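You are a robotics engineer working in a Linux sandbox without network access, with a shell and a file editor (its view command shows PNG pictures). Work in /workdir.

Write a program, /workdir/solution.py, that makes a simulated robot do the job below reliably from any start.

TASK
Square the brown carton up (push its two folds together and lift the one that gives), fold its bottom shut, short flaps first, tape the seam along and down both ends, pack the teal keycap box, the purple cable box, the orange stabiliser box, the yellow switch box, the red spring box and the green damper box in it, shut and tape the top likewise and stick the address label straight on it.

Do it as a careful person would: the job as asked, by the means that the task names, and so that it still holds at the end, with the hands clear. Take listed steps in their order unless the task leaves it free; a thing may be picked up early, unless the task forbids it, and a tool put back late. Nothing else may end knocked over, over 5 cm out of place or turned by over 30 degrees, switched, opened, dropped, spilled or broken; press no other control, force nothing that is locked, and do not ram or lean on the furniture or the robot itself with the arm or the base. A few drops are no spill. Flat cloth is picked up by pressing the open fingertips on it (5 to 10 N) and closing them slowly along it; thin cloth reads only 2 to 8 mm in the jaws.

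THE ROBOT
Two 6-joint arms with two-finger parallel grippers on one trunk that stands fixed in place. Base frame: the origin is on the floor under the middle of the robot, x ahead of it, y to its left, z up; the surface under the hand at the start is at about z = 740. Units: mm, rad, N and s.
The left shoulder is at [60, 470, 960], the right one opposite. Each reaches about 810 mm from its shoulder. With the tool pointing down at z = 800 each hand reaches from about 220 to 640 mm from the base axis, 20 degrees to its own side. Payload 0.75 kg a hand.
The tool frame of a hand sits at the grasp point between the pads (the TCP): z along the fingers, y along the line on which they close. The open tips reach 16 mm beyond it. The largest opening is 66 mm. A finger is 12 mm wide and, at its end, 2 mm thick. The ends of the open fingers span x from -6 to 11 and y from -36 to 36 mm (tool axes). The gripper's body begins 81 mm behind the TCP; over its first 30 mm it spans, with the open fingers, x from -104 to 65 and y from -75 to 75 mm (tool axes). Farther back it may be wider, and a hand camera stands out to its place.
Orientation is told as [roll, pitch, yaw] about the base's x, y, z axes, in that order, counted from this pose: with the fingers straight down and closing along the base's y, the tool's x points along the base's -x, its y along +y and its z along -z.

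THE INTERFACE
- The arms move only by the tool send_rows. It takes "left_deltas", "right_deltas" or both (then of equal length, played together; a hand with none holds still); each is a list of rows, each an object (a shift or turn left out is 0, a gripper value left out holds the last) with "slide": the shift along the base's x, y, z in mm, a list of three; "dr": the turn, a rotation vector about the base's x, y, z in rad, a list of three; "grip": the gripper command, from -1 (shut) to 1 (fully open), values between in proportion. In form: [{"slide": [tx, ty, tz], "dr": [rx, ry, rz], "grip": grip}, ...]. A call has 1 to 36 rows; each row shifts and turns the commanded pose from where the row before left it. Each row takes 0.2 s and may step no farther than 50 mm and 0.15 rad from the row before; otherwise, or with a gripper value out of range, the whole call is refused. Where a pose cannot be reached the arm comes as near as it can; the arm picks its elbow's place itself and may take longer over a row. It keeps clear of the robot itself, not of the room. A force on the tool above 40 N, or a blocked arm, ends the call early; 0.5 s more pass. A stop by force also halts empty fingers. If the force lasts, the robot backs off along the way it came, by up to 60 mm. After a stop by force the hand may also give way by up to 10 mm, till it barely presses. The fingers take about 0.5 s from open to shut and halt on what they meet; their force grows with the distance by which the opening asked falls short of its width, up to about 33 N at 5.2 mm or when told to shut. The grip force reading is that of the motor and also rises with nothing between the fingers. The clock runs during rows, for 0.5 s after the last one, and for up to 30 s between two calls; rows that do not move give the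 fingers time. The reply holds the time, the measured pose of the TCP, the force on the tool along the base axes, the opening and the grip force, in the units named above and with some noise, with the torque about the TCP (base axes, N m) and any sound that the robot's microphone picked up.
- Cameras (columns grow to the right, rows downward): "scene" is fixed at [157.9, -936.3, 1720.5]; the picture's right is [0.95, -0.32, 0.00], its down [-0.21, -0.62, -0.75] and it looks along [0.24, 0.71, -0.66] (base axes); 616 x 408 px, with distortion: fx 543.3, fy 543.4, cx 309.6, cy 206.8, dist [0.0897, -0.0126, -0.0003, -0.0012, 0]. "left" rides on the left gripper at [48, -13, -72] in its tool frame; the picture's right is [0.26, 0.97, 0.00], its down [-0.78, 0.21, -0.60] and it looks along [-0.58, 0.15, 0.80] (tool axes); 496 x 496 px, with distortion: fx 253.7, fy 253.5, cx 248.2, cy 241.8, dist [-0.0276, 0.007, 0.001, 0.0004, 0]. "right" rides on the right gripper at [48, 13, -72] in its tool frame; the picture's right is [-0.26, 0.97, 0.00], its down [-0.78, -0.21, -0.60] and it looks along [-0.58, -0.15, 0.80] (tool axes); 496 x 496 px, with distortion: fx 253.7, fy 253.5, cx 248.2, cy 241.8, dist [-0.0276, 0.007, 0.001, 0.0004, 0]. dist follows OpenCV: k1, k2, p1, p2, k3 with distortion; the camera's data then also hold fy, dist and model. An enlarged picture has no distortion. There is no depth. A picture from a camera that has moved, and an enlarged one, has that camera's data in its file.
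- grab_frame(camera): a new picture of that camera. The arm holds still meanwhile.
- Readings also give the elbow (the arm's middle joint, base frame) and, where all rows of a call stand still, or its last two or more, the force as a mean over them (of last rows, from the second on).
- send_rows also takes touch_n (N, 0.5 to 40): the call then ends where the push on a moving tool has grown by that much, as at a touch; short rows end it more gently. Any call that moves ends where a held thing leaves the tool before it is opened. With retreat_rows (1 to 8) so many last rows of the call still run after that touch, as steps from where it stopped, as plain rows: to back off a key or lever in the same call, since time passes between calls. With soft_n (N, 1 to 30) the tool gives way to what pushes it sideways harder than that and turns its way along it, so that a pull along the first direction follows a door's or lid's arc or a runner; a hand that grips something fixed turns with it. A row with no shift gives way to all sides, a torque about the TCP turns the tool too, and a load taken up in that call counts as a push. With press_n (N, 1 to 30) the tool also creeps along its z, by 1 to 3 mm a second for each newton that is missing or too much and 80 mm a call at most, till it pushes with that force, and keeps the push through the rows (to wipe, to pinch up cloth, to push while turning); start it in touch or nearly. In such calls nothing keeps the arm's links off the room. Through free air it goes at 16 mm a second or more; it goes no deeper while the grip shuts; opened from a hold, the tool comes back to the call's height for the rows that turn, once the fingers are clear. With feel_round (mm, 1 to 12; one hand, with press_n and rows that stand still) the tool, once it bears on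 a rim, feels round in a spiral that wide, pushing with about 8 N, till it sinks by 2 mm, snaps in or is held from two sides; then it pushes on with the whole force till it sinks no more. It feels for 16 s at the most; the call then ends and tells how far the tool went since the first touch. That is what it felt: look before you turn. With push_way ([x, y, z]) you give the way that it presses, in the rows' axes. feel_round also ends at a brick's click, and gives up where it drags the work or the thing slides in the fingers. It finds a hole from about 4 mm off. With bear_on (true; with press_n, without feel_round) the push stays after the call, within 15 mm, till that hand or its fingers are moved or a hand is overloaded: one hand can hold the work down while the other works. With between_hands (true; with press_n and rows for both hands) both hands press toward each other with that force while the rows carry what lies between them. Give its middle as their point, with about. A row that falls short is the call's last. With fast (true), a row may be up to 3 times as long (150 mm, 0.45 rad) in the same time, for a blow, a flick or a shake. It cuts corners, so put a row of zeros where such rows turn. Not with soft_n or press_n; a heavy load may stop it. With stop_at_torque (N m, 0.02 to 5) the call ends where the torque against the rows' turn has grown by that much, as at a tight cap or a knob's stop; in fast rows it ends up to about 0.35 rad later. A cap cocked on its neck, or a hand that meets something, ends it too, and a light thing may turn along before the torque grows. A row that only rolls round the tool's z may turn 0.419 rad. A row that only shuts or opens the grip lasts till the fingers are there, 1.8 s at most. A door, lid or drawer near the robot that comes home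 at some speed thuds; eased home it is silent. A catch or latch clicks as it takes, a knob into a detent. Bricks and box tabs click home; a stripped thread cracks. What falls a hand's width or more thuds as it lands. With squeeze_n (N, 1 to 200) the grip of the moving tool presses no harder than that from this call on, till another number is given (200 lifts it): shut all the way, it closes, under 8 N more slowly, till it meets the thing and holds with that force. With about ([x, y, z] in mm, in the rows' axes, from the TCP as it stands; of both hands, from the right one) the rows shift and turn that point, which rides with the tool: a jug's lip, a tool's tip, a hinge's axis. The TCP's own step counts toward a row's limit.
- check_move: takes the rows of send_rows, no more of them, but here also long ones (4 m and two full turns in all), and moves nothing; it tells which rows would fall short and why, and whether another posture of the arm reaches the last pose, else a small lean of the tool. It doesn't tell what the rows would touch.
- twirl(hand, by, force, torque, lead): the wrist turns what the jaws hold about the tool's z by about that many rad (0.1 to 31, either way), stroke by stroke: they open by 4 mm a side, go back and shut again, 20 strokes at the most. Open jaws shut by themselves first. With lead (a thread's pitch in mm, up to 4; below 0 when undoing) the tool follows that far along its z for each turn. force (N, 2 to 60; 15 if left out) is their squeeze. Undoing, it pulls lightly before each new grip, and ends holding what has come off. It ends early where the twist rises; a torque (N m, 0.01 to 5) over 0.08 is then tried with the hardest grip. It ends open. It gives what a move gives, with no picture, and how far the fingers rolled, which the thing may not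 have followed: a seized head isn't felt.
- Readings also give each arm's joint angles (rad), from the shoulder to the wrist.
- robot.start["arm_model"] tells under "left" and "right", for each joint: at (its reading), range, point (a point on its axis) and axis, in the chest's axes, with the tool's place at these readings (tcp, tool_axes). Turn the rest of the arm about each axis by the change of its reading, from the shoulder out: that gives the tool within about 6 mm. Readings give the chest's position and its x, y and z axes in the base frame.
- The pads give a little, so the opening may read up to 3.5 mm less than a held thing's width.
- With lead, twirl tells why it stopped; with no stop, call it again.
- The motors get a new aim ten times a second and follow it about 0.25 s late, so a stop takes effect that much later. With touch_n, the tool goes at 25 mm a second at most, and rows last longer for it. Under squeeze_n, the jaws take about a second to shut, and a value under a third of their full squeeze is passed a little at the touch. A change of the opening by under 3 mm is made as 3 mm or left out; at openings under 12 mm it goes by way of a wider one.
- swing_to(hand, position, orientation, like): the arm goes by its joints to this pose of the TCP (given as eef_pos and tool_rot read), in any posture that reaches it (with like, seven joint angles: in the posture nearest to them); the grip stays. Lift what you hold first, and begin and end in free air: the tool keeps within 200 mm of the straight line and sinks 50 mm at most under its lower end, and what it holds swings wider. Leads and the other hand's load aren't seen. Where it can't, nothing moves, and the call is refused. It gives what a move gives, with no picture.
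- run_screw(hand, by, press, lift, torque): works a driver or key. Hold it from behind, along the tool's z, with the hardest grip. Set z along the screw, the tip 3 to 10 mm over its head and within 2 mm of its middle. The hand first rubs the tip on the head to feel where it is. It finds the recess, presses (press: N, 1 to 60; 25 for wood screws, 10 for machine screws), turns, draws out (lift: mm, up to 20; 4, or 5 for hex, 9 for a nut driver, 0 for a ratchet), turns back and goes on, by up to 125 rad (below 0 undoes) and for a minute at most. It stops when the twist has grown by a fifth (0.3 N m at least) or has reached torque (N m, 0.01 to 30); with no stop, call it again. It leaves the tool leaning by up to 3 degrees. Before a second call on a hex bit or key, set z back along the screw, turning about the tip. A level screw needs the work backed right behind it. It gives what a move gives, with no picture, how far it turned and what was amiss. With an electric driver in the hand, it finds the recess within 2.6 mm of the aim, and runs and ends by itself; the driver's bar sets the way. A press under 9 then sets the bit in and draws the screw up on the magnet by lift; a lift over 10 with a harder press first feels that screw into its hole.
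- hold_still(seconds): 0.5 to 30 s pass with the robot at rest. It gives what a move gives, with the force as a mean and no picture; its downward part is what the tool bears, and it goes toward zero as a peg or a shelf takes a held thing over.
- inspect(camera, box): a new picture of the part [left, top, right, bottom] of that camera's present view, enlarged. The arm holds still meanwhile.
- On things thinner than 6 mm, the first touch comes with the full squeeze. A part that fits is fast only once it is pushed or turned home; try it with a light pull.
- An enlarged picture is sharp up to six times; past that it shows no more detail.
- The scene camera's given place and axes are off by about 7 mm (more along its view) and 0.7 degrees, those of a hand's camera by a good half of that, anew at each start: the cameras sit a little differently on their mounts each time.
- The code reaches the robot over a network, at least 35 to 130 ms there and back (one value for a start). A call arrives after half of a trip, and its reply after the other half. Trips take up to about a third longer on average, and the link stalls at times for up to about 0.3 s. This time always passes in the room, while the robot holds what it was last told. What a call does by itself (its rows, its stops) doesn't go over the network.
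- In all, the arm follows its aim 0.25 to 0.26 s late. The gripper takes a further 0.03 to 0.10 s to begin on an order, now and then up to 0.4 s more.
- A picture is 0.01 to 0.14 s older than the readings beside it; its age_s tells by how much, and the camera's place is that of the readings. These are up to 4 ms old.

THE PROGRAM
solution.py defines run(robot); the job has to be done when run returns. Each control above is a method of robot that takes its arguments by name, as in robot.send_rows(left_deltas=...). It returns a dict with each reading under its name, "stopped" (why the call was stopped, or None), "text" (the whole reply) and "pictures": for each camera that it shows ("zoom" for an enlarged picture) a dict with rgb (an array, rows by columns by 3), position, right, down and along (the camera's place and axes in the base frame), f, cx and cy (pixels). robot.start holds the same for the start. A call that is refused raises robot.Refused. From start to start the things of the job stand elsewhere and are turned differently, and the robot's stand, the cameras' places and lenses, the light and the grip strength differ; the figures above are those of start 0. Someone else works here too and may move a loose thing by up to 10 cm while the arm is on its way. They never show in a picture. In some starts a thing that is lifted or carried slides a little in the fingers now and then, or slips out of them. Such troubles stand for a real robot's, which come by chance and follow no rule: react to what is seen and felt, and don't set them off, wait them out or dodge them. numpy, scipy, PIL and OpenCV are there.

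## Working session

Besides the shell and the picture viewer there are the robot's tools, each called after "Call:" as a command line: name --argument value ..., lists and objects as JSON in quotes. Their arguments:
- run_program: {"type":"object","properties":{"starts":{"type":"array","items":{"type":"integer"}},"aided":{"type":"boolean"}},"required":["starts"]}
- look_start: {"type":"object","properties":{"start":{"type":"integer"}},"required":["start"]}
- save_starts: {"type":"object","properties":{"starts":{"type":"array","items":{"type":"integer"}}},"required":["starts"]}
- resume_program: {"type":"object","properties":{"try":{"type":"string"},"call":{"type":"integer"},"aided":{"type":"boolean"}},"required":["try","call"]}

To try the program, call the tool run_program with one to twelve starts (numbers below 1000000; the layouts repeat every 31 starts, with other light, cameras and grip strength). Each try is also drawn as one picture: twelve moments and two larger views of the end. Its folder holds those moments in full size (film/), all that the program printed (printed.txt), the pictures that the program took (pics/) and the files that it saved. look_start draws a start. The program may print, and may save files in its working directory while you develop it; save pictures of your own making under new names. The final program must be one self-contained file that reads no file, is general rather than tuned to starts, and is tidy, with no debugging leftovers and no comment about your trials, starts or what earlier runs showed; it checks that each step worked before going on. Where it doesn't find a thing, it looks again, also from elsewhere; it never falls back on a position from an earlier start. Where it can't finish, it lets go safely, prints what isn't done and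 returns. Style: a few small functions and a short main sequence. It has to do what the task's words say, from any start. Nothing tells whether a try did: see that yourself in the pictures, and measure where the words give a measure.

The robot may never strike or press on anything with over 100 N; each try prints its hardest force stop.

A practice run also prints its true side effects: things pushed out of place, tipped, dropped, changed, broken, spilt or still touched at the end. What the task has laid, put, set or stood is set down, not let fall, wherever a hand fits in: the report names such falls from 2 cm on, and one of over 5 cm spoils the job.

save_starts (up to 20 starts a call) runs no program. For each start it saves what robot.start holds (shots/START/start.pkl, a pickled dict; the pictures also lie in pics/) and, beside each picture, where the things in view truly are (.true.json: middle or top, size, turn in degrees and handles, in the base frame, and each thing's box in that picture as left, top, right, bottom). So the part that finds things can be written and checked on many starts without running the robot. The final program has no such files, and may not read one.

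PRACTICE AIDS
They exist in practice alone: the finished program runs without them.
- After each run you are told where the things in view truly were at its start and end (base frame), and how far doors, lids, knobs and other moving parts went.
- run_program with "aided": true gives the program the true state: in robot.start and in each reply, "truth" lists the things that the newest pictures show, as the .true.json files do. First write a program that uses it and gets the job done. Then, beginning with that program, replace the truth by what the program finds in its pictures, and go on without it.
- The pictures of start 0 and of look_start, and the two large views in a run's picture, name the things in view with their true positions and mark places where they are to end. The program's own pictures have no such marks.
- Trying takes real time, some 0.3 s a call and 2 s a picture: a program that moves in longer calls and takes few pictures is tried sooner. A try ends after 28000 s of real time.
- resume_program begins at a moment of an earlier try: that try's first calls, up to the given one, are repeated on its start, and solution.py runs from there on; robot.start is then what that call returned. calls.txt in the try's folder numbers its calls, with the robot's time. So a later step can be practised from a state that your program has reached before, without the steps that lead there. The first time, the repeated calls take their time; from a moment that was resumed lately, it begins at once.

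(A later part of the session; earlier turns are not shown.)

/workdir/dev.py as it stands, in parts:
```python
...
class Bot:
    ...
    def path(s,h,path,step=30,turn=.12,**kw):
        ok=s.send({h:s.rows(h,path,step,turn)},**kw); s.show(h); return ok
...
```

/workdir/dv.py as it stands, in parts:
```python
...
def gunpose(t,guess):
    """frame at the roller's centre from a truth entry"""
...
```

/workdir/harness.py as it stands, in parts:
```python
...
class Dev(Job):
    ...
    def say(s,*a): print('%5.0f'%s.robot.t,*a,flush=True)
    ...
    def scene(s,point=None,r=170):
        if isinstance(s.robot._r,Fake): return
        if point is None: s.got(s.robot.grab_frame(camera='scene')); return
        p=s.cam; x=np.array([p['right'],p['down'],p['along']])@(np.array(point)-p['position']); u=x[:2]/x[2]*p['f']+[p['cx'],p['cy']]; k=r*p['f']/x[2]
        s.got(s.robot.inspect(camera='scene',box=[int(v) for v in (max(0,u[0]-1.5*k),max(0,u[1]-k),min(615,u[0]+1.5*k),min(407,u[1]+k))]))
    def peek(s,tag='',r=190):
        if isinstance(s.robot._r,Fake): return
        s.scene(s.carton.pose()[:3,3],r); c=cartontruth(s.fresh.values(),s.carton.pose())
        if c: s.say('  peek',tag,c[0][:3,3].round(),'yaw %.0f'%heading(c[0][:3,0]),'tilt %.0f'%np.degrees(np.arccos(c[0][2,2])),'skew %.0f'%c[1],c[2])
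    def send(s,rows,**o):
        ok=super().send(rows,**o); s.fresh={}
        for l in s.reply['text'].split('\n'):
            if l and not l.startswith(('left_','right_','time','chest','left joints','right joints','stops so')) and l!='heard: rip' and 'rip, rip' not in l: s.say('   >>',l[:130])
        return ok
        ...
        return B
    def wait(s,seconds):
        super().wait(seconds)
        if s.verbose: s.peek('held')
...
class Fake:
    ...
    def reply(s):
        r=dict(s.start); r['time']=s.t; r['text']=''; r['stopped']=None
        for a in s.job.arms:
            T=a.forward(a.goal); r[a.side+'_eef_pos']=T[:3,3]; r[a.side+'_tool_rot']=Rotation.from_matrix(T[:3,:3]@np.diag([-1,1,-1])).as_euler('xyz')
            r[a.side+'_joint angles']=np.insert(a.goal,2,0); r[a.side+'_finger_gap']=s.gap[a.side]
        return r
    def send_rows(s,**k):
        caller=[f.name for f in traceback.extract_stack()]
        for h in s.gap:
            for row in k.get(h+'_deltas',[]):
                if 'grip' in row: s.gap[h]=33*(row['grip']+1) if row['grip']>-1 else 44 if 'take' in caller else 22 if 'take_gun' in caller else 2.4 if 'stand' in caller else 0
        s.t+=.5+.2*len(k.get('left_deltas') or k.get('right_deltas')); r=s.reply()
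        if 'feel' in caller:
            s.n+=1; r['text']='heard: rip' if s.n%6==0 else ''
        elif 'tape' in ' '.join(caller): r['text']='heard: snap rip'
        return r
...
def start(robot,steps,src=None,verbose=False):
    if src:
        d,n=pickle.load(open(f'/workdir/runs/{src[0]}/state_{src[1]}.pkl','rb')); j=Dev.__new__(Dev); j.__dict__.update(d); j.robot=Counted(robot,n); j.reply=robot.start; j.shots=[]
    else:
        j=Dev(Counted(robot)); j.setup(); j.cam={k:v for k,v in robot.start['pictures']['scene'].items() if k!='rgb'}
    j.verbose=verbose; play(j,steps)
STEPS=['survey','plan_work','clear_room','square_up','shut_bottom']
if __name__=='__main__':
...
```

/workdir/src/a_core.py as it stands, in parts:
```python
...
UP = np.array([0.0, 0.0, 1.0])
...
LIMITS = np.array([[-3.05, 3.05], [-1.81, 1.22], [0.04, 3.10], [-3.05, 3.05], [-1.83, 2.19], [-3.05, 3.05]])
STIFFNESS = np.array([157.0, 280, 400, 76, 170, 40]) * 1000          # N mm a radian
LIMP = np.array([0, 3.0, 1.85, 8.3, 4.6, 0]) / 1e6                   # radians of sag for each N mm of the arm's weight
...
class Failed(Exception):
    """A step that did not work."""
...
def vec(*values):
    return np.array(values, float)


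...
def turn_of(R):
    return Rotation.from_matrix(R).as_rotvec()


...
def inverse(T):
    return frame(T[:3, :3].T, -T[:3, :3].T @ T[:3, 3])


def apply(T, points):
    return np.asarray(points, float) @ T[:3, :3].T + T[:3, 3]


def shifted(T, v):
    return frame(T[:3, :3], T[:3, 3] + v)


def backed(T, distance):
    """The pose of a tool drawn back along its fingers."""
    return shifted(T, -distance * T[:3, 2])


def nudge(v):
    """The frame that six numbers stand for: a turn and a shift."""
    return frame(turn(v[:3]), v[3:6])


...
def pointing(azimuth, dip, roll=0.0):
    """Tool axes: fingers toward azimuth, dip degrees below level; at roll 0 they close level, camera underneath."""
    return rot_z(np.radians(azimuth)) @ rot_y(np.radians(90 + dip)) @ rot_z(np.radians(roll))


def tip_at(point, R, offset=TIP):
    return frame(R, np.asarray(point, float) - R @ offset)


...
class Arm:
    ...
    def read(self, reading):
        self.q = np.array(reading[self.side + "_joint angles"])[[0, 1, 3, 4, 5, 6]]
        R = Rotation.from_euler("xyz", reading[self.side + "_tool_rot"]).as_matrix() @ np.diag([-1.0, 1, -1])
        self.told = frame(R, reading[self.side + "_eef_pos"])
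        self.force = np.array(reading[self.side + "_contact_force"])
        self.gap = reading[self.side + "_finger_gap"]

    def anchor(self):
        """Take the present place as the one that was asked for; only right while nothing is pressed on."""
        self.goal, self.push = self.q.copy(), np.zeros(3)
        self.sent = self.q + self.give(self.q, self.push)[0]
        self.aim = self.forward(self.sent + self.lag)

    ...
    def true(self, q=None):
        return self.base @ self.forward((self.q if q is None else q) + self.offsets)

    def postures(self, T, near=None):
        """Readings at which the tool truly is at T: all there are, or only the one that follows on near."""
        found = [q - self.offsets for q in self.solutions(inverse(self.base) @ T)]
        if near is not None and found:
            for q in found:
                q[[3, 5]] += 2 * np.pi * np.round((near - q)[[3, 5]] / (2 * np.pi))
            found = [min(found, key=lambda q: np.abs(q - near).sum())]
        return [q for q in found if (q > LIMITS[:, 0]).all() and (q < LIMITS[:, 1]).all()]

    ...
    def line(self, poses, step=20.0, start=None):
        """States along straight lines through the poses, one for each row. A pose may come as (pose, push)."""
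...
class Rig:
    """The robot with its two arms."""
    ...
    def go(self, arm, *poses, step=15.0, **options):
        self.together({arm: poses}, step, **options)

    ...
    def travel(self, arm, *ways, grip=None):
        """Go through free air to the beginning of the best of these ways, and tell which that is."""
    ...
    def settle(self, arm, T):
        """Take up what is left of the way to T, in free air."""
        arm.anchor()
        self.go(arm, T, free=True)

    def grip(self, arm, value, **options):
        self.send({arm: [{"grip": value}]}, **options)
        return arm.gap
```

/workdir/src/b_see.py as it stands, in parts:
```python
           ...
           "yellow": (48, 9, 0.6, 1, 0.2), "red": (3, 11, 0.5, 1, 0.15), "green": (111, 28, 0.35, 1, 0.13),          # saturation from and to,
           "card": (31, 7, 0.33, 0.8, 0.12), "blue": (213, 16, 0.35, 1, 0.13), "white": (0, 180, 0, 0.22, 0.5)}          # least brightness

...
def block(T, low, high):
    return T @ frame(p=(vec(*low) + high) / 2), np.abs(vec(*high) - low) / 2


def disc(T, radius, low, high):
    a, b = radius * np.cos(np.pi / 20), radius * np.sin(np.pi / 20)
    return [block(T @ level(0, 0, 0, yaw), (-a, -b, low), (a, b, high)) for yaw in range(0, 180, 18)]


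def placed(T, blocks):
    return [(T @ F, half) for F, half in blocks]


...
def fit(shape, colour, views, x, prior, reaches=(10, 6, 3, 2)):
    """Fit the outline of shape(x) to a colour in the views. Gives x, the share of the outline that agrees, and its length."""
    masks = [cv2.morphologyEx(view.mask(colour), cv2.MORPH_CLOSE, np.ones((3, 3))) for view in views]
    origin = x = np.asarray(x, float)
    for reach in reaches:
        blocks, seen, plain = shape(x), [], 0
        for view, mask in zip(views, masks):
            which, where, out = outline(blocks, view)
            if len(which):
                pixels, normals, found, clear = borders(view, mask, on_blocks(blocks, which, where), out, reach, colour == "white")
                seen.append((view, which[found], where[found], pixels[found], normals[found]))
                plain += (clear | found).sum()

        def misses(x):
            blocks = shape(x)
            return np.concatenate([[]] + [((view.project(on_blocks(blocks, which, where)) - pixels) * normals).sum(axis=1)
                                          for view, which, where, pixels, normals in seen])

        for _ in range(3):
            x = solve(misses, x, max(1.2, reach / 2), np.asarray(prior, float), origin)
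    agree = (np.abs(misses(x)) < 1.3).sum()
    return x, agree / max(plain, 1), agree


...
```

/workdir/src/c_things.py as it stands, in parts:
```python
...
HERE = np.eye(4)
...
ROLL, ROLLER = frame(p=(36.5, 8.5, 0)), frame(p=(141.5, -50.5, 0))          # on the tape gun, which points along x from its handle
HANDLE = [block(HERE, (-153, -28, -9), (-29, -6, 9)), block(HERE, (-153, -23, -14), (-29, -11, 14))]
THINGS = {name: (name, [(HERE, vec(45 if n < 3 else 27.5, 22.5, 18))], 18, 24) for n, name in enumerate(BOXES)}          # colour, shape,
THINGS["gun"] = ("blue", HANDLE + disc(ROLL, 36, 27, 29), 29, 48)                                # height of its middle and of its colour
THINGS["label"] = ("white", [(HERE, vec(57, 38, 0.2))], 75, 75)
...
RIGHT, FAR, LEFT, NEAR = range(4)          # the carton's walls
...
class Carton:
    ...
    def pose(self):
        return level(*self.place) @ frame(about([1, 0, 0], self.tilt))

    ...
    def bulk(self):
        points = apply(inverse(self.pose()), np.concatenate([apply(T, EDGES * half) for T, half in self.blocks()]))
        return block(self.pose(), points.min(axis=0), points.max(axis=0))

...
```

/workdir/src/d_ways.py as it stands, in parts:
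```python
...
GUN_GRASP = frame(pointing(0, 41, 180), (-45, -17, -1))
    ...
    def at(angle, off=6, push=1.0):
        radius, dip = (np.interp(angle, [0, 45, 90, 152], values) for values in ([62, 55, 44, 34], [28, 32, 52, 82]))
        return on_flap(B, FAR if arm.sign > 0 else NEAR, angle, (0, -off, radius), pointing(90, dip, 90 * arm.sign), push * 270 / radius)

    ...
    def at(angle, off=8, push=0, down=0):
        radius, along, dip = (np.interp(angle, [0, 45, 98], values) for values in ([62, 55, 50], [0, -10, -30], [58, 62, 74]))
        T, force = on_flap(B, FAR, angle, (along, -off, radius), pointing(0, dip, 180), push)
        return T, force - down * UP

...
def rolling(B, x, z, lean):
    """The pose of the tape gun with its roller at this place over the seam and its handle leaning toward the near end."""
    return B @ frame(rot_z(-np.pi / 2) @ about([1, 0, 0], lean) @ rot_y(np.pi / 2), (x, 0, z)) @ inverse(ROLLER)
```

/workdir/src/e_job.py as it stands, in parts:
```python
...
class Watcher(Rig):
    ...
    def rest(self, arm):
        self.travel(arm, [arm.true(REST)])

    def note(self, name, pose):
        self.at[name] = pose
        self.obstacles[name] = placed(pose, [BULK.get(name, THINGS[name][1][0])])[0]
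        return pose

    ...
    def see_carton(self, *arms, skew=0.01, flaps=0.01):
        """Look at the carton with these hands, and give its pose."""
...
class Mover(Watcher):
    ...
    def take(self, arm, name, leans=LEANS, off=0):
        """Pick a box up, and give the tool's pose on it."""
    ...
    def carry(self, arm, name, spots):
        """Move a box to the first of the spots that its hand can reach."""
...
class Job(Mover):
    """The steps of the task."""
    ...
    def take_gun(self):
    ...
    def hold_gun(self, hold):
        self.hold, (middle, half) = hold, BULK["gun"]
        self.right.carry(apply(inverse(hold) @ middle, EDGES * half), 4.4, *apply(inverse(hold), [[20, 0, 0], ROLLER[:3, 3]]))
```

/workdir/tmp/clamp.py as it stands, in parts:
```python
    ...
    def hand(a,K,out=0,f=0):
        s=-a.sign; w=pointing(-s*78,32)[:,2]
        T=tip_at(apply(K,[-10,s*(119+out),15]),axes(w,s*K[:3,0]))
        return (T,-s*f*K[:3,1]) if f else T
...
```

```bash
cd /workdir; python3 - <<'E'
p='src/b_see.py'; s=open(p).read()
s=s.replace('''"white": (0, 180, 0, 0.22, 0.5)}          # least brightness''','''"white": (0, 180, 0, 0.22, 0.5),          # least brightness
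           "cool": (205, 150, 0, 1, 0)}''')
s=s.replace('colour == "white")','colour in ("white", "cool"))')
open(p,'w').write(s)
p='src/c_things.py'; s=open(p).read()
s=s.replace("HANDLE = [block(HERE, (-153, -28, -9), (-29, -6, 9)), block(HERE, (-153, -23, -14), (-29, -11, 14))]","HANDLE = [block(HERE, (-153, -28, -11), (-21.5, -6, 11)), block(HERE, (-153, -23, -16), (-21.5, -11, 16))]")
s=s.replace("disc(ROLL, 36, 27, 29)","disc(ROLL, 37, 27, 29)")
open(p,'w').write(s)
p='src/d_ways.py'; s=open(p).read()
s+='''

def straddling(B):
    """The open left fingers press both long flaps down at the near end, and later leave to the side."""
    way = [(B @ tip_at((-70, y, z), pointing(0, 45, 180)), -down * UP)
           for y, z, down in ((0, 130, 0), (0, 75, 2), (0, 53, 8), (0, 53, 14), (0, 75, 0), (80, 85, 0))]
    return way[:4], way[4:]


def steadying(B):
    """The shut left fingers press on the shut carton beside the seam, and later leave."""
    way = [(B @ tip_at((-10, y, z), pointing(-75, 40)), -down * UP) for y, z, down in ((100, 100, 0), (65, 70, 0), (62, 51, 3), (62, 51, 18))]
    return way, way[2::-1]
'''
open(p,'w').write(s)
p='src/e_job.py'; s=open(p).read()
s+='''
    def see_gun(self):
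        """Measure how the gun sits in the hand."""
        view = self.view(self.right)
        tool = view.pose @ inverse(self.right.eye @ self.right.mount)
        x, _, length = fit(lambda x: placed(tool @ nudge(x) @ inverse(self.hold), THINGS["gun"][1]), "cool", [view],
                           np.zeros(6), [0.02, 0.1, 0.02, 8, 2, 8], (30, 20, 10, 5, 3))
        if length > 45:
            self.hold_gun(self.hold @ inverse(nudge(x)))

    def roll(self, B, *places, down=0, step=7):
        self.go(self.right, *[(rolling(B, *place) @ self.hold, -down * UP) for place in places], step=step)

    def feel(self, B, start, z, lean):
        """Edge the roller toward an end wall till the tape is heard to take. Tells how far it is to be pressed."""
        for x in start - np.sign(start) * np.arange(0, 41, 4):
            self.roll(B, (x, z, lean))
            if self.heard("rip"):
                return x - 4 * np.sign(start)
        raise Failed("the tape does not take")

    def heard(self, sound):
        return any(line.startswith("heard") and sound in line for line in self.reply["text"].splitlines())

    def tape(self):
        """Run the tape up the far end, along the seam and down the near end, and cut it."""
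        left, right, B = self.left, self.right, self.carton.pose()
        self.take_gun()
        self.see_gun()
        B = self.see_carton(left, flaps=vec(8, 0.01, 8, 0.01))
        way, aside = straddling(B)
        self.travel(left, way + aside, grip=1)
        self.settle(left, way[0][0])
        self.go(left, *way[1:], step=8)
        self.carton.flaps[[RIGHT, LEFT]] = 90
        self.obstacles["carton"] = self.carton.bulk()
        self.travel(right, [rolling(B, *place) @ self.hold for place in
                            ((160, 95, 30), (160, 40, 15), (150, 5, 5), (115, 65, 15), (0, 65, 15), (-115, 65, 45), (-130, -10, 55), (-130, -10, 30))])
        self.see_gun()
        self.roll(B, (160, 40, 15), (150, 5, 5), (142, 0, 5), step=12)
        x = self.feel(B, 132, 0, 5)
        self.roll(B, (x, 0, 5), (x, 45, 12), (x, 74, 20), (min(x, 106), 72, 20), step=6)
        self.roll(B, (min(x, 106), 63, 20), (-5, 63, 15), down=12)
        self.go(left, *aside, step=12)
        way, back = steadying(B)
        self.travel(left, way, grip=-1)
        self.go(left, *way[1:], step=10)
        self.roll(B, (-105, 63, 45), down=12)
        self.roll(B, (-130, 60, 52), down=6)
        self.roll(B, (-136, 42, 55))
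        x = self.feel(B, -128, 42, 55)
        self.roll(B, (x, 42, 55), (x, -10, 55), step=6)
        self.roll(B, (x - 6, -10, 30))
        if not self.heard("snap"):
            raise Failed("the tape was not cut")
        self.roll(B, (-165, -10, 28), (-175, 90, 28), step=10)
        self.go(left, *back, free=True)
        self.rest(left)
        self.return_gun()

    def return_gun(self):
        right = self.right
        self.travel(right, [shifted(self.at["gun"] @ self.hold, lift * UP) for lift in (100, 0)])
        self.see_gun()
        T = self.at["gun"] @ self.hold
        self.go(right, shifted(T, 25 * UP), free=True)
        self.go(right, (T, -5 * UP), step=6)
        right.carry()
        self.grip(right, 1)
        right.anchor()
        self.go(right, backed(T, 70), shifted(backed(T, 70), 80 * UP), free=True)
        self.note("gun", self.at["gun"])
'''
open(p,'w').write(s)
p='harness.py'; s=open(p).read()
s=s.replace("'shut_bottom']","'shut_bottom','tape']").replace("r['text']='heard: snap rip'","r['text']='heard: snap rip'")
s=s.replace("    def wait(s,seconds):","""    def hold_gun(s,H):
        super().hold_gun(H); s.say('  hold',H[:3,3],np.degrees(turn_of(H[:3,:3]@GUN_GRASP[:3,:3].T)))
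    def feel(s,B,*a):
        v=s.verbose; s.verbose=False; x=super().feel(B,*a); s.verbose=v; s.say('  feel',x); return x
    def wait(s,seconds):""")
open(p,'w').write(s)
E
cat > solution.py <<'E'
import sys; sys.path.insert(0,'/workdir')
from harness import *
def run(robot):
    start(robot,['tape',lambda j:j.peek()],('070_start0','shut_bottom'),True)
E
python3 harness.py 0,8,18 | grep -v "fold\|bend_over\|break_open\|stand"
```

```text
--- start 0
  251    >> heard: snap rip
  259    >> heard: snap rip
  260    >> heard: snap rip
  262    >> heard: snap rip
      ! tape:373>take_gun:331 {'rthings': 4}
  264    >> heard: snap rip
  264    >> heard: snap rip
  264   hold [-45. -17.  -1.] [0. 0. 0.]
      ! tape:373>take_gun:334 {'rthings': 4}
  268    >> heard: snap rip
  268   hold [-45. -17.  -1.] [0. 0. 0.]
  269    >> heard: snap rip
  274    >> heard: snap rip
  275    >> heard: snap rip
  278    >> heard: snap rip
  283    >> heard: snap rip
  283   hold [-45. -17.  -1.] [0. 0. 0.]
  286    >> heard: snap rip
  293   feel 108
  298    >> heard: snap rip
  302    >> heard: snap rip
  304    >> heard: snap rip
  312    >> heard: snap rip
  314    >> heard: snap rip
  321    >> heard: snap rip
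  323    >> heard: snap rip
  325    >> heard: snap rip
  332   feel -104
  335    >> heard: snap rip
  338    >> heard: snap rip
  342    >> heard: snap rip
  345    >> heard: snap rip
  349    >> heard: snap rip
  355    >> heard: snap rip
  355   hold [-45. -17.  -1.] [0. 0. 0.]
  357    >> heard: snap rip
  359    >> heard: snap rip
  360    >> heard: snap rip
  363    >> heard: snap rip
  363 END
--- start 8
  263    >> heard: snap rip
  265    >> heard: snap rip
      ! tape:373>take_gun:331 {'rshelf': -8, 'rthings': 4}
  267    >> heard: snap rip
  268    >> heard: snap rip
  268   hold [-45. -17.  -1.] [0. 0. 0.]
      ! tape:373>take_gun:334 {'rshelf': -5, 'rthings': 4}
  271    >> heard: snap rip
  271   hold [-45. -17.  -1.] [0. 0. 0.]
  272    >> heard: snap rip
  277    >> heard: snap rip
  278    >> heard: snap rip
  281    >> heard: snap rip
  286    >> heard: snap rip
  286   hold [-45. -17.  -1.] [0. 0. 0.]
  289    >> heard: snap rip
  294   feel 116
  299    >> heard: snap rip
  303    >> heard: snap rip
  306    >> heard: snap rip
  312    >> heard: snap rip
  315    >> heard: snap rip
  321    >> heard: snap rip
  324    >> heard: snap rip
  326    >> heard: snap rip
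  332   feel -104
  335    >> heard: snap rip
  339    >> heard: snap rip
  343    >> heard: snap rip
  345    >> heard: snap rip
  350    >> heard: snap rip
  356    >> heard: snap rip
  356   hold [-45. -17.  -1.] [0. 0. 0.]
      ! tape:404>return_gun:411 {'rshelf': 5}
  358    >> heard: snap rip
      ! tape:404>return_gun:412 {'rshelf': -5}
  360    >> heard: snap rip
  361    >> heard: snap rip
      ! tape:404>return_gun:416 {'rshelf': -5}
  364    >> heard: snap rip
  364 END
--- start 18
      ! carry:168>take:137 {'rlimit': 9}
      ! carry:168>take:139 {'rlimit': 9}
      ! tape:373>take_gun:326 {'rlimit': 10}
  302    >> heard: snap rip
      ! tape:373>take_gun:330 {'rlimit': 6}
  303    >> heard: snap rip
      ! tape:373>take_gun:331 {'rlimit': 5, 'rshelf': -8, 'rthings': 4}
  306    >> heard: snap rip
  306    >> heard: snap rip
  306   hold [-45. -17.  -1.] [0. 0. 0.]
      ! tape:373>take_gun:334 {'rlimit': 5, 'rshelf': -5, 'rthings': 4}
  310    >> heard: snap rip
  310   hold [-45. -17.  -1.] [0. 0. 0.]
  311    >> heard: snap rip
  316    >> heard: snap rip
  317    >> heard: snap rip
  320    >> heard: snap rip
  328    >> heard: snap rip
  334    >> heard: snap rip
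  334   hold [-45. -17.  -1.] [0. 0. 0.]
  338    >> heard: snap rip
  344   feel 108
  349    >> heard: snap rip
  353    >> heard: snap rip
  356    >> heard: snap rip
  363    >> heard: snap rip
  365    >> heard: snap rip
  372    >> heard: snap rip
  374    >> heard: snap rip
  376    >> heard: snap rip
  383   feel -104
  386    >> heard: snap rip
  389    >> heard: snap rip
  393    >> heard: snap rip
  396    >> heard: snap rip
  400    >> heard: snap rip
      ! tape:404>return_gun:408 {'rlimit': 11}
  408    >> heard: snap rip
  413    >> heard: snap rip
  413   hold [-45. -17.  -1.] [0. 0. 0.]
      ! tape:404>return_gun:411 {'rlimit': 5, 'rshelf': 5}
  415    >> heard: snap rip
      ! tape:404>return_gun:412 {'rlimit': 5, 'rshelf': -5}
  417    >> heard: snap rip
  418    >> heard: snap rip
      ! tape:404>return_gun:416 {'rlimit': 5, 'rshelf': -5}
  421    >> heard: snap rip
  421 END
```

```bash
cd /workdir; python3 - <<'E'
p='src/a_core.py'; s=open(p).read()
s=s.replace('''        return [q for q in found if (q > LIMITS[:, 0]).all() and (q < LIMITS[:, 1]).all()]''','''        return [q for q in found if (q > LIMITS[:, 0] - LEEWAY).all() and (q < LIMITS[:, 1] + LEEWAY).all()]''')
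s=s.replace('''STIFFNESS =''','''LEEWAY = np.array([0, 0, 0, 0, 0, 0.17])          # a hand that falls this short in its roll still does its work
STIFFNESS =''')
open(p,'w').write(s)
p='harness.py'; s=open(p).read()
s=s.replace("            if l and not l.startswith(","            if l and l!='heard: snap rip' and not l.startswith("); open(p,'w').write(s)
E
```

```text
(no output)
```

Call:
resume_program --try "runs/070_start0" --call 111 --aided true

```text
start 0: the program ran to its end; ended at 358 s after 38 calls; force stops 0; side effects: post carton back bottom is still touched; post gun is still touched; picture: runs/072_start0/film.png
truly, at the start (base frame, mm): brown carton middle [476.0, 90.0, 742.0], turned -90.0 degrees; teal keycap box middle [350.0, 297.0, 758.0], turned -171.0 degrees; brown carton inside top [434.0, 90.0, 823.0], turned -90.0 degrees; purple cable box middle [675.0, 276.0, 758.0], turned -111.0 degrees; orange stabiliser box middle [565.0, 276.0, 758.0], turned -35.0 degrees; yellow switch box middle [327.0, 436.0, 758.0], turned 48.0 degrees; red spring box middle [566.0, 486.0, 758.0], turned 163.0 degrees; green damper box middle [657.0, 169.0, 758.0], turned -115.0 degrees; address label middle [561.0, -400.0, 815.0], turned -90.0 degrees; brown carton back bottom flap middle [387.0, -70.0, 751.0], turned to 0.0 degrees (shut 90.0, open 0.0); brown carton front bottom flap middle [387.0, 90.0, 742.0], turned to 0.0 degrees (shut 90.0, open 0.0); brown carton left bottom flap middle [391.0, 125.0, 748.0], turned to 0.0 degrees (shut 90.0, open 0.0); brown carton right bottom flap middle [391.0, -105.0, 745.0], turned to -0.0 degrees (shut 90.0, open 0.0); brown carton back wall middle [476.0, -70.0, 751.0], turned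 to 178.0 degrees (shut 90.0, open 0.0); brown carton left wall middle [476.0, 125.0, 748.0], turned to 2.0 degrees (shut 90.0, open 0.0); brown carton right wall middle [476.0, -105.0, 745.0], turned to 2.0 degrees (shut 90.0, open 0.0)
truly, at the end (base frame, mm): brown carton middle [353.0, -93.0, 869.0], turned -21.0 degrees; teal keycap box middle [394.0, 474.0, 758.0], turned 90.0 degrees; brown carton inside top [383.0, -16.0, 911.0], turned -21.0 degrees; purple cable box middle [675.0, 276.0, 758.0], turned -111.0 degrees; orange stabiliser box middle [565.0, 276.0, 758.0], turned -35.0 degrees; yellow switch box middle [327.0, 436.0, 758.0], turned 48.0 degrees; red spring box middle [566.0, 486.0, 758.0], turned 163.0 degrees; green damper box middle [657.0, 169.0, 758.0], turned -115.0 degrees; address label middle [561.0, -400.0, 815.0], turned -90.0 degrees; brown carton back bottom flap middle [404.0, 20.0, 917.0], turned to 90.3 degrees (shut 90.0, open 0.0); brown carton back wall middle [418.0, 57.0, 869.0], turned to 92.4 degrees (shut 90.0, open 0.0); blue tape gun middle [239.0, 37.0, 1014.0], turned -21.0 degrees; brown carton left bottom flap middle [314.0, 9.0, 913.0], turned to 90.0 degrees (shut 90.0, open 0.0); brown carton front bottom flap middle [368.0, -55.0, 917.0], turned to 90.2 degrees (shut 90.0, open 0.0); brown carton right bottom flap middle [457.0, -44.0, 913.0], turned to 90.0 degrees (shut 90.0, open 0.0); brown carton left wall middle [277.0, 25.0, 869.0], turned to 87.6 degrees (shut 90.0, open 0.0)
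truly, parts that move: brown carton back bottom flap turns from 90 (shut) to 0 (open) degrees: 0 at the start, 0 to 90.3 on the way, 90.3 at the end; brown carton front bottom flap turns from 90 (shut) to 0 (open) degrees: 0 at the start, 0 to 90.2 on the way, 90.2 at the end; brown carton left bottom flap turns from 90 (shut) to 0 (open) degrees: 0 at the start, 0 to 90.1 on the way, 90 at the end; brown carton right bottom flap turns from 90 (shut) to 0 (open) degrees: -0 at the start, -0 to 90 on the way, 90 at the end; brown carton back wall turns from 90 (shut) to 0 (open) degrees: 178 at the start, 92.4 to 178 on the way, 92.4 at the end; brown carton left wall turns from 90 (shut) to 0 (open) degrees: 2 at the start, 2 to 87.6 on the way, 87.6 at the end; brown carton right wall turns from 90 (shut) to 0 (open) degrees: 2 at the start, 2 to 87.6 on the way, 87.6 at the end; brown carton front top flap turns from 90 (shut) to 0 (open) degrees: 0.9 at the start, 0.9 to 0.9 on the way, 0.9 at the end
  274      r [ 395. -308.  825.] err [0. 1. 0.] F [1. 2. 4.] gap 66.0
  274   note gun [ 497. -274.  768.] err [ 1.7 -2.6 -1.4] 0.3
  277      r [ 428. -305.  794.] err [-0. -1. -0.] F [-4. -2.  5.] gap 66.0
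  279      r [ 470. -296.  758.] err [1. 0. 0.] F [-4. -3.  5.] gap 66.0
  280   hold [-45. -17.  -1.] [0. 0. 0.]
  284      r [ 469. -296.  878.] err [-0.  0. -0.] F [-1.  2. -9.] gap 21.6
  284   hold [-42.4 -17.9  -0.6] [ 1.1 -2.2 -0.2]
  285      l [ 293.  123. 1088.] err [-1. -1. -0.] F [-3.  4. -2.] gap 66.0
  285   carton [386. -19. 870. -22.] skew 88 [52. 92. 53. 92.] [0.8] | err [ 3.16 -0.93  1.24] [ 0.12 -0.05 -0.46] skew 88 bb51 fb51 ft0 lb89 rb89
  291      l [322.   6. 999.] err [ 1. -1. -1.] F [ 1. -0.  3.] gap 66.0
  292      l [ 321.    7. 1001.] err [-1.  0.  1.] F [ 2. -6. -2.] gap 66.0
  295      l [321.   7. 924.] err [-0.  1.  0.] F [ 2. -4. 12.] gap 65.5
  300      r [ 486.  -48. 1126.] err [ 0.  1. -3.] F [-5. -8. -8.] gap 21.6
  300   hold [-46.06 -18.28  -0.55] [ 1.48 -5.03 -0.49]
  304      r [ 539.  -72. 1051.] err [ 2. -1.  5.] F [16. 11.  0.] gap 21.6
  313   feel 104
  317      r [ 459.  -41. 1119.] err [-1. -1.  3.] F [11. 11.  2.] gap 21.6
  322      r [ 375.  -10. 1107.] err [ 3. -5. -2.] F [6. 8. 9.] gap 21.6
  324      l [351.  81. 957.] err [0. 0. 1.] F [ 3. -8. -1.] gap 66.0
  332      l [414.  80. 970.] err [0. 3. 0.] F [-7.  6.  0.] gap 0.0
  334      l [399.  39. 924.] err [-0. -3.  3.] F [ 1. -0. 19.] gap 0.0
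  341      r [ 198.   62. 1075.] err [-1. -2. -3.] F [ 2. -5.  1.] gap 21.8
  344      r [ 157.   78. 1054.] err [-4. -1. -8.] F [  3. -13.  -6.] gap 21.6
  346      r [ 148.   83. 1039.] err [ 0. -1.  1.] F [ 0. -1. -1.] gap 21.6
  352   feel -108
  355      r [165.  75. 987.] err [-9.  2.  1.] F [-6.  4. -1.] gap 22.1
  358      r [ 218.   56. 1037.] err [-11.   4.  11.] F [-6.  6. -3.] gap 22.1
  358 FAILED Failed('the tape was not cut') tape:400 < play:148
```

```bash
cd /workdir; for r in 052 053 054 055; do echo "### $r"; cut -c1-170 runs/${r}_start0/printed.txt | head -30; done; grep -n "heard" runs/072_start0/printed.txt | head
```

```text
### 052
resumed at 303.2 303.4
  roller [134.  16.   2.] read [147.  -0.   5.] hub [-0.15 -0.99 -0.05] F [ -9. -13. -10.]
   []
[116.73  39.44 151.99]
  roller [142.  -0.   0.] read [142.   0.   6.] hub [-0.02 -1.    0.  ] F [-10. -14. -10.]
   []
   >> heard: rip
  roller [130.   2.   2.] read [121.   3.   8.] hub [ 0. -1.  0.] F [13. 13. -1.]
   []
   >> heard: rip
  roller [130.   3.  29.] read [120.   4.  35.] hub [ 0.05 -1.   -0.  ] F [ 5. -0. -9.]
   []
   >> heard: rip, rip
  roller [124.  -6.  55.] read [113.  -6.  58.] hub [-0.01 -1.    0.02] F [12. 16.  4.]
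   []
   >> heard: rip, rip
  roller [30.  2. 61.] read [24.  0. 64.] hub [-0.08 -1.   -0.01] F [ 5. 14.  7.]
   []
    K [457. -45. 869.] top [-0. -0. -1.] left az 150 th 89 e0.6 bb=90 fb=90 ft=0 lb=90 lt=0 rb=100
### 053
resumed at 328.5 328.3
[  63.83   25.61   90.18  -46.18   33.8  -113.67]
    K [390.  -4. 869.] top [-0.  0. -1.] left az 151 th 89 e0.6 bb=53 fb=54 lb=87 lt=0 rb=100 rt=0
[ 30.02  43.6   44.98  45.49  78.72 -77.52]
t340.9 l tip [481.  14. 922.] err [ 2. -0.  2.] F [ 3. -1. 11.] gap 0.0
  roller [ 54. -18.  -2.] read [ 51. -21.  -1.] hub [-0.05 -1.    0.09] lean 16.0 F [ 3.  7. -3.]
  roller [-98. -26.  -2.] read [-92. -21.  -3.] hub [-0.11 -0.99  0.09] lean 43.0 F [  6. -12.  -6.]
  roller [-82. -20. -14.] read [-75. -15. -12.] hub [-0.12 -0.99  0.07] lean 50.0 F [-1.  0.  2.]
  roller [-79. -17. -42.] read [-71. -11. -40.] hub [-0.12 -0.99  0.05] lean 51.0 F [ 1. -1.  5.]
    K [295. 176. 866.] top [ 0.09 -0.   -1.  ] left az 100 th 92 e0.6 bb=50 fb=69 ft=0 lb=88 rb=100 rt=-5
  roller [-89. -22. -53.] read [-81. -17. -52.] hub [-0.09 -0.99  0.09] lean 38.0 F [-5. 13. -4.]
  roller [-85. -23. -54.] read [-79. -17. -54.] hub [-0.07 -0.99  0.1 ] lean 29.0 F [-2.  8. -6.]
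  roller [-83. -22. -55.] read [-78. -16. -55.] hub [-0.06 -0.99  0.11] lean 19.0 F [-1. 13. -3.]
  roller [-126.  -22.  -71.] read [-120.  -15.  -71.] hub [-0.02 -0.99  0.12] lean 18.0 F [  2. -10.  -6.]
  roller [-140.  -22.  -31.] read [-136.  -17.  -31.] hub [-0.05 -0.99  0.12] lean 18.0 F [ 1. -8. -8.]
    K [301. 171. 866.] top [ 0.05 -0.   -1.  ] left az 100 th 92 e0.6 bb=50 bt=-1 fb=51 lb=88 rb=100 rt=0
### 054
resumed at 303.2 303.4
    K [457. -45. 869.] top [ 0. -0. -1.] left az 151 th 88 e0.6 bb=90 fb=88 lb=90 rb=100
  roller [141.  15.   2.] read [155.   1.   6.] hub [-0.14 -0.99 -0.05] lean 4.0 F [-6. -8. -7.]
[117.86  40.33 150.86]
  roller [130.   4.  76.] read [127.   1.  75.] hub [-0.02 -1.   -0.02] lean 16.0 F [ 8. 16.  3.]
  roller [104.  -0.  62.] read [101.  -2.  61.] hub [-0.01 -1.    0.  ] lean 16.0 F [-1. -1. -7.]
  roller [-0.  1. 62.] read [-1. -2. 60.] hub [-0.01 -1.   -0.  ] lean 16.0 F [ 3. 16.  4.]
    K [457. -44. 869.] top [-0.  0. -1.] left az 151 th 88 e0.6 bb=90 fb=89 lb=90 lt=0 rb=100
   >> heard: rip
    K [457. -44. 869.] top [-0.  0. -1.] left az 151 th 89 e0.6 bb=89 fb=89 lb=89 lt=0 rb=100
  roller [-1.  1. 63.] read [-3. -2. 62.] hub [ 0.02 -1.   -0.  ] lean 16.0 F [ 3. 10.  3.]
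    K [457. -44. 869.] top [-0.  0. -1.] left az 151 th 89 e0.6 bb=88 fb=88 lb=89 lt=0 rb=100
### 055
resumed at 330.9 330.9
    K [458. -44. 869.] top [-0.  0. -1.] left az 151 th 88 e0.6 bb=88 fb=89 lb=89 lt=0 rb=100
[ 28.48  42.28  54.32  50.82  75.   -85.6 ]
   >> heard: rip
t343.2 l tip [479.  13. 917.] err [-0. -2. -3.] F [-6.  4.  9.] gap 0.0
  roller [-1.  0. 62.] read [-3. -4. 60.] hub [ 0.14 -0.99  0.03] lean 16.0 F [ 0. -5.  2.]
   >> heard: rip, rip, rip
  roller [-130.    5.   49.] read [-122.   -5.   49.] hub [ 0.08 -1.    0.03] lean 42.0 F [ 3. -8. -6.]
  roller [-129.   16.   48.] read [-115.    1.   52.] hub [ 0.01 -1.   -0.05] lean 48.0 F [-12.  12.  -1.]
  roller [-128.   19.   -7.] read [-112.    1.   -0.] hub [ 0.02 -1.   -0.05] lean 47.0 F [-5.  0. -2.]
    K [458. -45. 869.] top [-0. -0. -1.] left az 151 th 89 e0.7 bb=90 fb=90 lb=89 rb=100
   >> heard: snap
  roller [-133.   17.   -4.] read [-115.    2.    1.] hub [ 0.01 -1.   -0.05] lean 35.0 F [-9. 12. -2.]
  roller [-135.   15.    3.] read [-118.    3.    5.] hub [-0.01 -1.   -0.05] lean 25.0 F [-9. 12. -1.]
  roller [-140.   15.   10.] read [-122.    6.   11.] hub [-0.05 -1.   -0.05] lean 14.0 F [-8.  7.  0.]
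  roller [-163.   10.  -13.] read [-150.    2.  -13.] hub [-0.02 -1.   -0.02] lean 16.0 F [-0.  1.  0.]
  roller [-178.    5.   30.] read [-167.   -1.   30.] hub [ 0.01 -1.    0.  ] lean 16.0 F [  3. -13. -10.]
    K [459. -47. 869.] top [-0. -0. -1.] left az 151 th 88 e0.6 bb=90 fb=90 lb=89 rb=100
```

View /workdir/runs/072_start0/film.png

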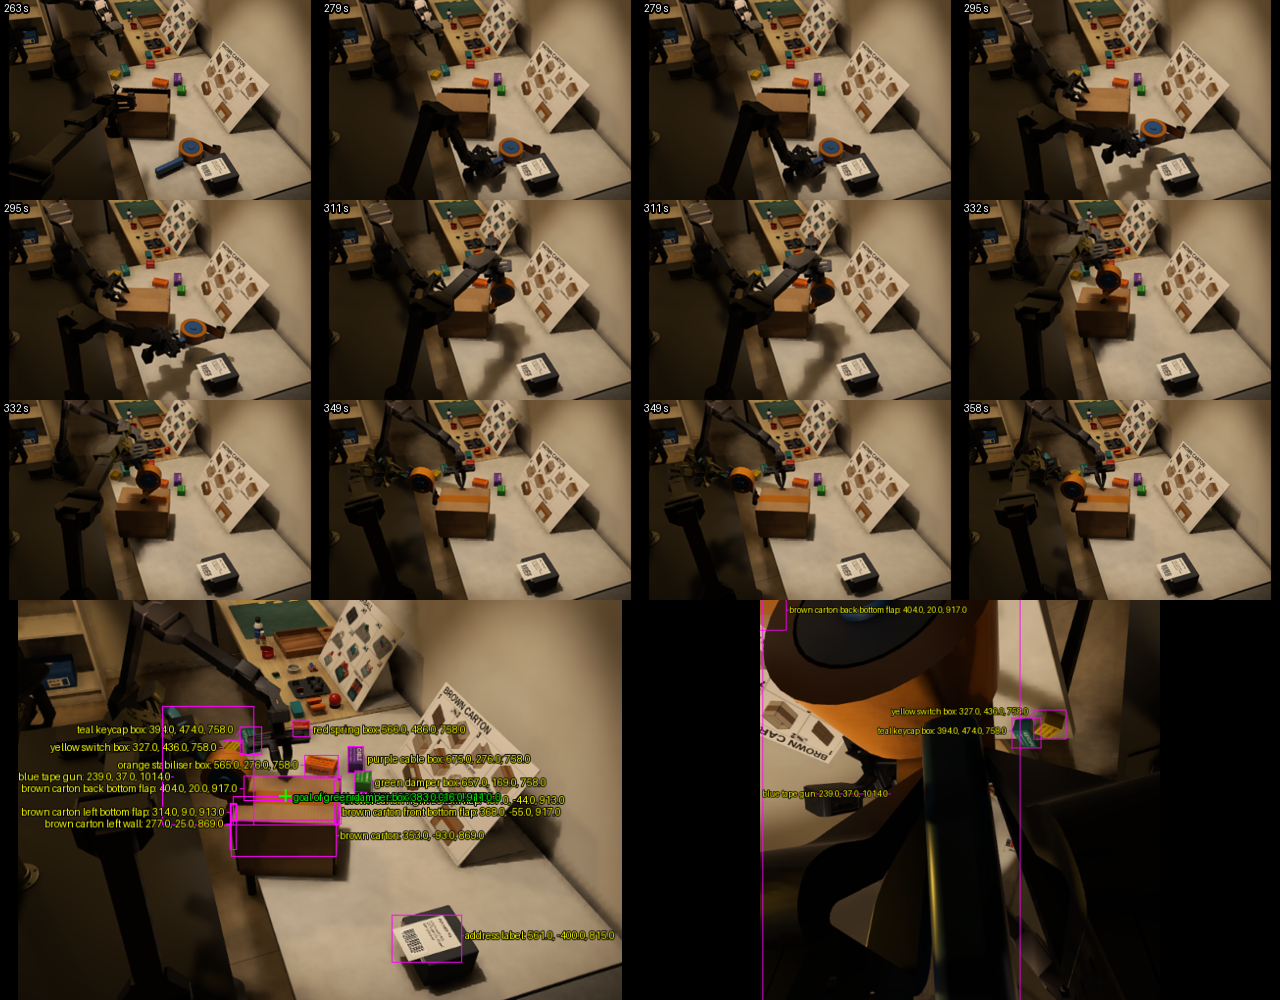

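```bash
cd /workdir; cat > solution.py <<'E'
import sys; sys.path.insert(0,'/workdir')
from harness import *
import dv
def roll(j,B,*places,**k):
    j.snd=[]; Job.roll(j,B,*places,**k); R=j.right; G=R.true()@inverse(j.hold); p=places[-1]
    j.scene(apply(B,[p[0],0,30]),70); t=j.fresh.get('gun'); x=''
    if t: Gt=dv.gunpose(t,G[:3,:3]); x=apply(inverse(B),Gt[:3,3]).round(),round(-np.degrees(np.arcsin(B[:3,0]@Gt[:3,0])))
    j.say(p,'read',apply(inverse(B)@G,ROLLER[:3,3]).round(),'true',*x,'F',(B[:3,:3].T@R.force).round(),R.gap,j.snd)
def send(j,rows,**o):
    ok=Rig.send(j,rows,**o); j.fresh={}; j.snd=getattr(j,'snd',[])+[l[6:] for l in j.reply['text'].split('\n') if l.startswith('heard')]; return ok
Dev.roll=roll; Dev.send=send; Job.heard=lambda j,s: s in str(j.snd)
def run(robot):
    start(robot,['tape',lambda j:j.peek()],('070_start0','shut_bottom'))
E
```

```text
(no output)
```

Call:
resume_program --try "runs/070_start0" --call 111 --aided true

```text
start 0: the program ran to its end; ended at 361 s after 60 calls; force stops 0; side effects: post carton back bottom is still touched; post gun is still touched; picture: runs/073_start0/film.png
truly, at the start (base frame, mm): brown carton middle [476.0, 90.0, 742.0], turned -90.0 degrees; teal keycap box middle [350.0, 297.0, 758.0], turned -171.0 degrees; brown carton inside top [434.0, 90.0, 823.0], turned -90.0 degrees; purple cable box middle [675.0, 276.0, 758.0], turned -111.0 degrees; orange stabiliser box middle [565.0, 276.0, 758.0], turned -35.0 degrees; yellow switch box middle [327.0, 436.0, 758.0], turned 48.0 degrees; red spring box middle [566.0, 486.0, 758.0], turned 163.0 degrees; green damper box middle [657.0, 169.0, 758.0], turned -115.0 degrees; address label middle [561.0, -400.0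, 815.0], turned -90.0 degrees; brown carton back bottom flap middle [387.0, -70.0, 751.0], turned to 0.0 degrees (shut 90.0, open 0.0); brown carton front bottom flap middle [387.0, 90.0, 742.0], turned to 0.0 degrees (shut 90.0, open 0.0); brown carton left bottom flap middle [391.0, 125.0, 748.0], turned to 0.0 degrees (shut 90.0, open 0.0); brown carton right bottom flap middle [391.0, -105.0, 745.0], turned to -0.0 degrees (shut 90.0, open 0.0); brown carton back wall middle [476.0, -70.0, 751.0], turned to 178.0 degrees (shut 90.0, open 0.0); brown carton left wall middle [476.0, 125.0, 748.0], turned to 2.0 degrees (shut 90.0, open 0.0); brown carton right wall middle [476.0, -105.0, 745.0], turned to 2.0 degrees (shut 90.0, open 0.0)
truly, at the end (base frame, mm): brown carton middle [354.0, -93.0, 869.0], turned -21.0 degrees; teal keycap box middle [394.0, 474.0, 758.0], turned 90.0 degrees; brown carton inside top [383.0, -17.0, 911.0], turned -21.0 degrees; purple cable box middle [675.0, 276.0, 758.0], turned -111.0 degrees; orange stabiliser box middle [565.0, 276.0, 758.0], turned -35.0 degrees; yellow switch box middle [327.0, 436.0, 758.0], turned 48.0 degrees; red spring box middle [566.0, 486.0, 758.0], turned 163.0 degrees; green damper box middle [657.0, 169.0, 758.0], turned -115.0 degrees; address label middle [561.0, -400.0, 815.0], turned -90.0 degrees; brown carton back bottom flap middle [404.0, 19.0, 917.0], turned to 90.3 degrees (shut 90.0, open 0.0); brown carton back wall middle [419.0, 57.0, 869.0], turned to 92.4 degrees (shut 90.0, open 0.0); blue tape gun middle [240.0, 36.0, 1015.0], turned -22.0 degrees; brown carton left bottom flap middle [315.0, 8.0, 913.0], turned to 90.1 degrees (shut 90.0, open 0.0); brown carton front bottom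 flap middle [368.0, -55.0, 917.0], turned to 90.1 degrees (shut 90.0, open 0.0); brown carton right bottom flap middle [458.0, -44.0, 913.0], turned to 90.0 degrees (shut 90.0, open 0.0); brown carton left wall middle [278.0, 25.0, 869.0], turned to 87.6 degrees (shut 90.0, open 0.0)
truly, parts that move: brown carton back bottom flap turns from 90 (shut) to 0 (open) degrees: 0 at the start, 0 to 90.3 on the way, 90.3 at the end; brown carton front bottom flap turns from 90 (shut) to 0 (open) degrees: 0 at the start, 0 to 90.2 on the way, 90.1 at the end; brown carton left bottom flap turns from 90 (shut) to 0 (open) degrees: 0 at the start, 0 to 90.2 on the way, 90.1 at the end; brown carton right bottom flap turns from 90 (shut) to 0 (open) degrees: -0 at the start, -0 to 90 on the way, 90 at the end; brown carton back wall turns from 90 (shut) to 0 (open) degrees: 178 at the start, 92.4 to 178 on the way, 92.4 at the end; brown carton left wall turns from 90 (shut) to 0 (open) degrees: 2 at the start, 2 to 87.6 on the way, 87.6 at the end; brown carton right wall turns from 90 (shut) to 0 (open) degrees: 2 at the start, 2 to 87.6 on the way, 87.6 at the end; brown carton front top flap turns from 90 (shut) to 0 (open) degrees: 0.9 at the start, 0.9 to 0.9 on the way, 0.9 at the end
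on [386. -19. 870. -22.] skew 88 [52. 92. 53. 92.] [0.8] | err [ 3.16 -0.72  1.06] [ 0.12 -0.05 -0.34] skew 88 bb51 fb51 ft0 lb89 rb89
  300   hold [-46.37 -18.18  -1.29] [ 1.32 -5.04 -0.58]
  304 (142, 0, 5) read [144.   0.   5.] true [140.   2.   5.] -5 F [12. 16.  1.] 21.6 []
  305 (np.int64(132), 0, 5) read [135.   1.   5.] true [130.   3.   5.] -5 F [10. 15.  0.] 21.6 []
  306 (np.int64(128), 0, 5) read [134.  -1.   5.] true [131.   1.   5.] -6 F [12. 16.  0.] 21.6 []
  308 (np.int64(124), 0, 5) read [135.  -2.   5.] true [131.  -2.   6.] -6 F [13. 15.  1.] 21.6 []
  309 (np.int64(120), 0, 5) read [134.  -2.   6.] true [131.  -1.   5.] -7 F [12. 15. -0.] 21.6 []
  310 (np.int64(116), 0, 5) read [132.  -2.   6.] true [130.  -2.   5.] -8 F [12. 14.  1.] 21.6 []
  312 (np.int64(112), 0, 5) read [131.  -4.   7.] true [131.  -2.   6.] -9 F [13. 15.  0.] 21.6 []
  313 (np.int64(108), 0, 5) read [128.  -4.   7.] true [129.  -7.   5.] -9 F [13. 14.  1.] 21.8 [' rip']
  313   feel 104
  318 (np.int64(104), 72, 20) read [103.   1.  76.] true [99. -2. 74.] -20 F [ 6. 16.  2.] 21.6 [' rip']
  322 (-5, 63, 15) read [ 0. -3. 61.] true [-3. -9. 60.] -16 F [4. 9. 5.] 21.6 [' rip, rip, rip']
  342 (-105, 63, 45) read [-108.   -5.   59.] true [-109.   -9.   60.] -46 F [ 3. -3.  2.] 21.8 [' rip, rip, rip, rip']
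  344 (-130, 60, 52) read [-136.   -5.   50.] true [-139.   -8.   49.] -51 F [  6. -11.  -7.] 21.6 []
  346 (-136, 42, 55) read [-136.   -1.   43.] true [-138.   -6.   42.] -55 F [ 0.  1. -1.] 21.6 []
  348 (np.int64(-128), 42, 55) read [-129.    0.   45.] true [-132.   -3.   43.] -55 F [-8. 12. -4.] 21.6 []
  349 (np.int64(-124), 42, 55) read [-128.    1.   45.] true [-131.   -3.   42.] -54 F [-9. 11. -3.] 21.6 []
  350 (np.int64(-120), 42, 55) read [-126.    0.   45.] true [-132.   -3.   40.] -53 F [-10.  12.  -4.] 21.6 []
  352 (np.int64(-116), 42, 55) read [-125.    1.   44.] true [-132.   -3.   38.] -53 F [-11.  12.  -3.] 21.6 []
  353 (np.int64(-112), 42, 55) read [-124.    2.   43.] true [-132.   -2.   36.] -51 F [-11.  11.  -4.] 21.8 []
  354 (np.int64(-108), 42, 55) read [-122.    2.   43.] true [-130.   -1.   35.] -51 F [-13.  11.  -4.] 21.8 [' rip']
  354   feel -104
  358 (np.int64(-104), -10, 55) read [-119.    2.  -11.] true [-132.   -2.  -23.] -49 F [-6.  1.  0.] 22.1 [' rip']
  361 (np.int64(-110), -10, 30) read [-127.    6.    1.] true [-143.   -1.   -5.] -25 F [-8.  2. -3.] 22.1 []
  361 FAILED Failed('the tape was not cut') tape:400 < play:148
```

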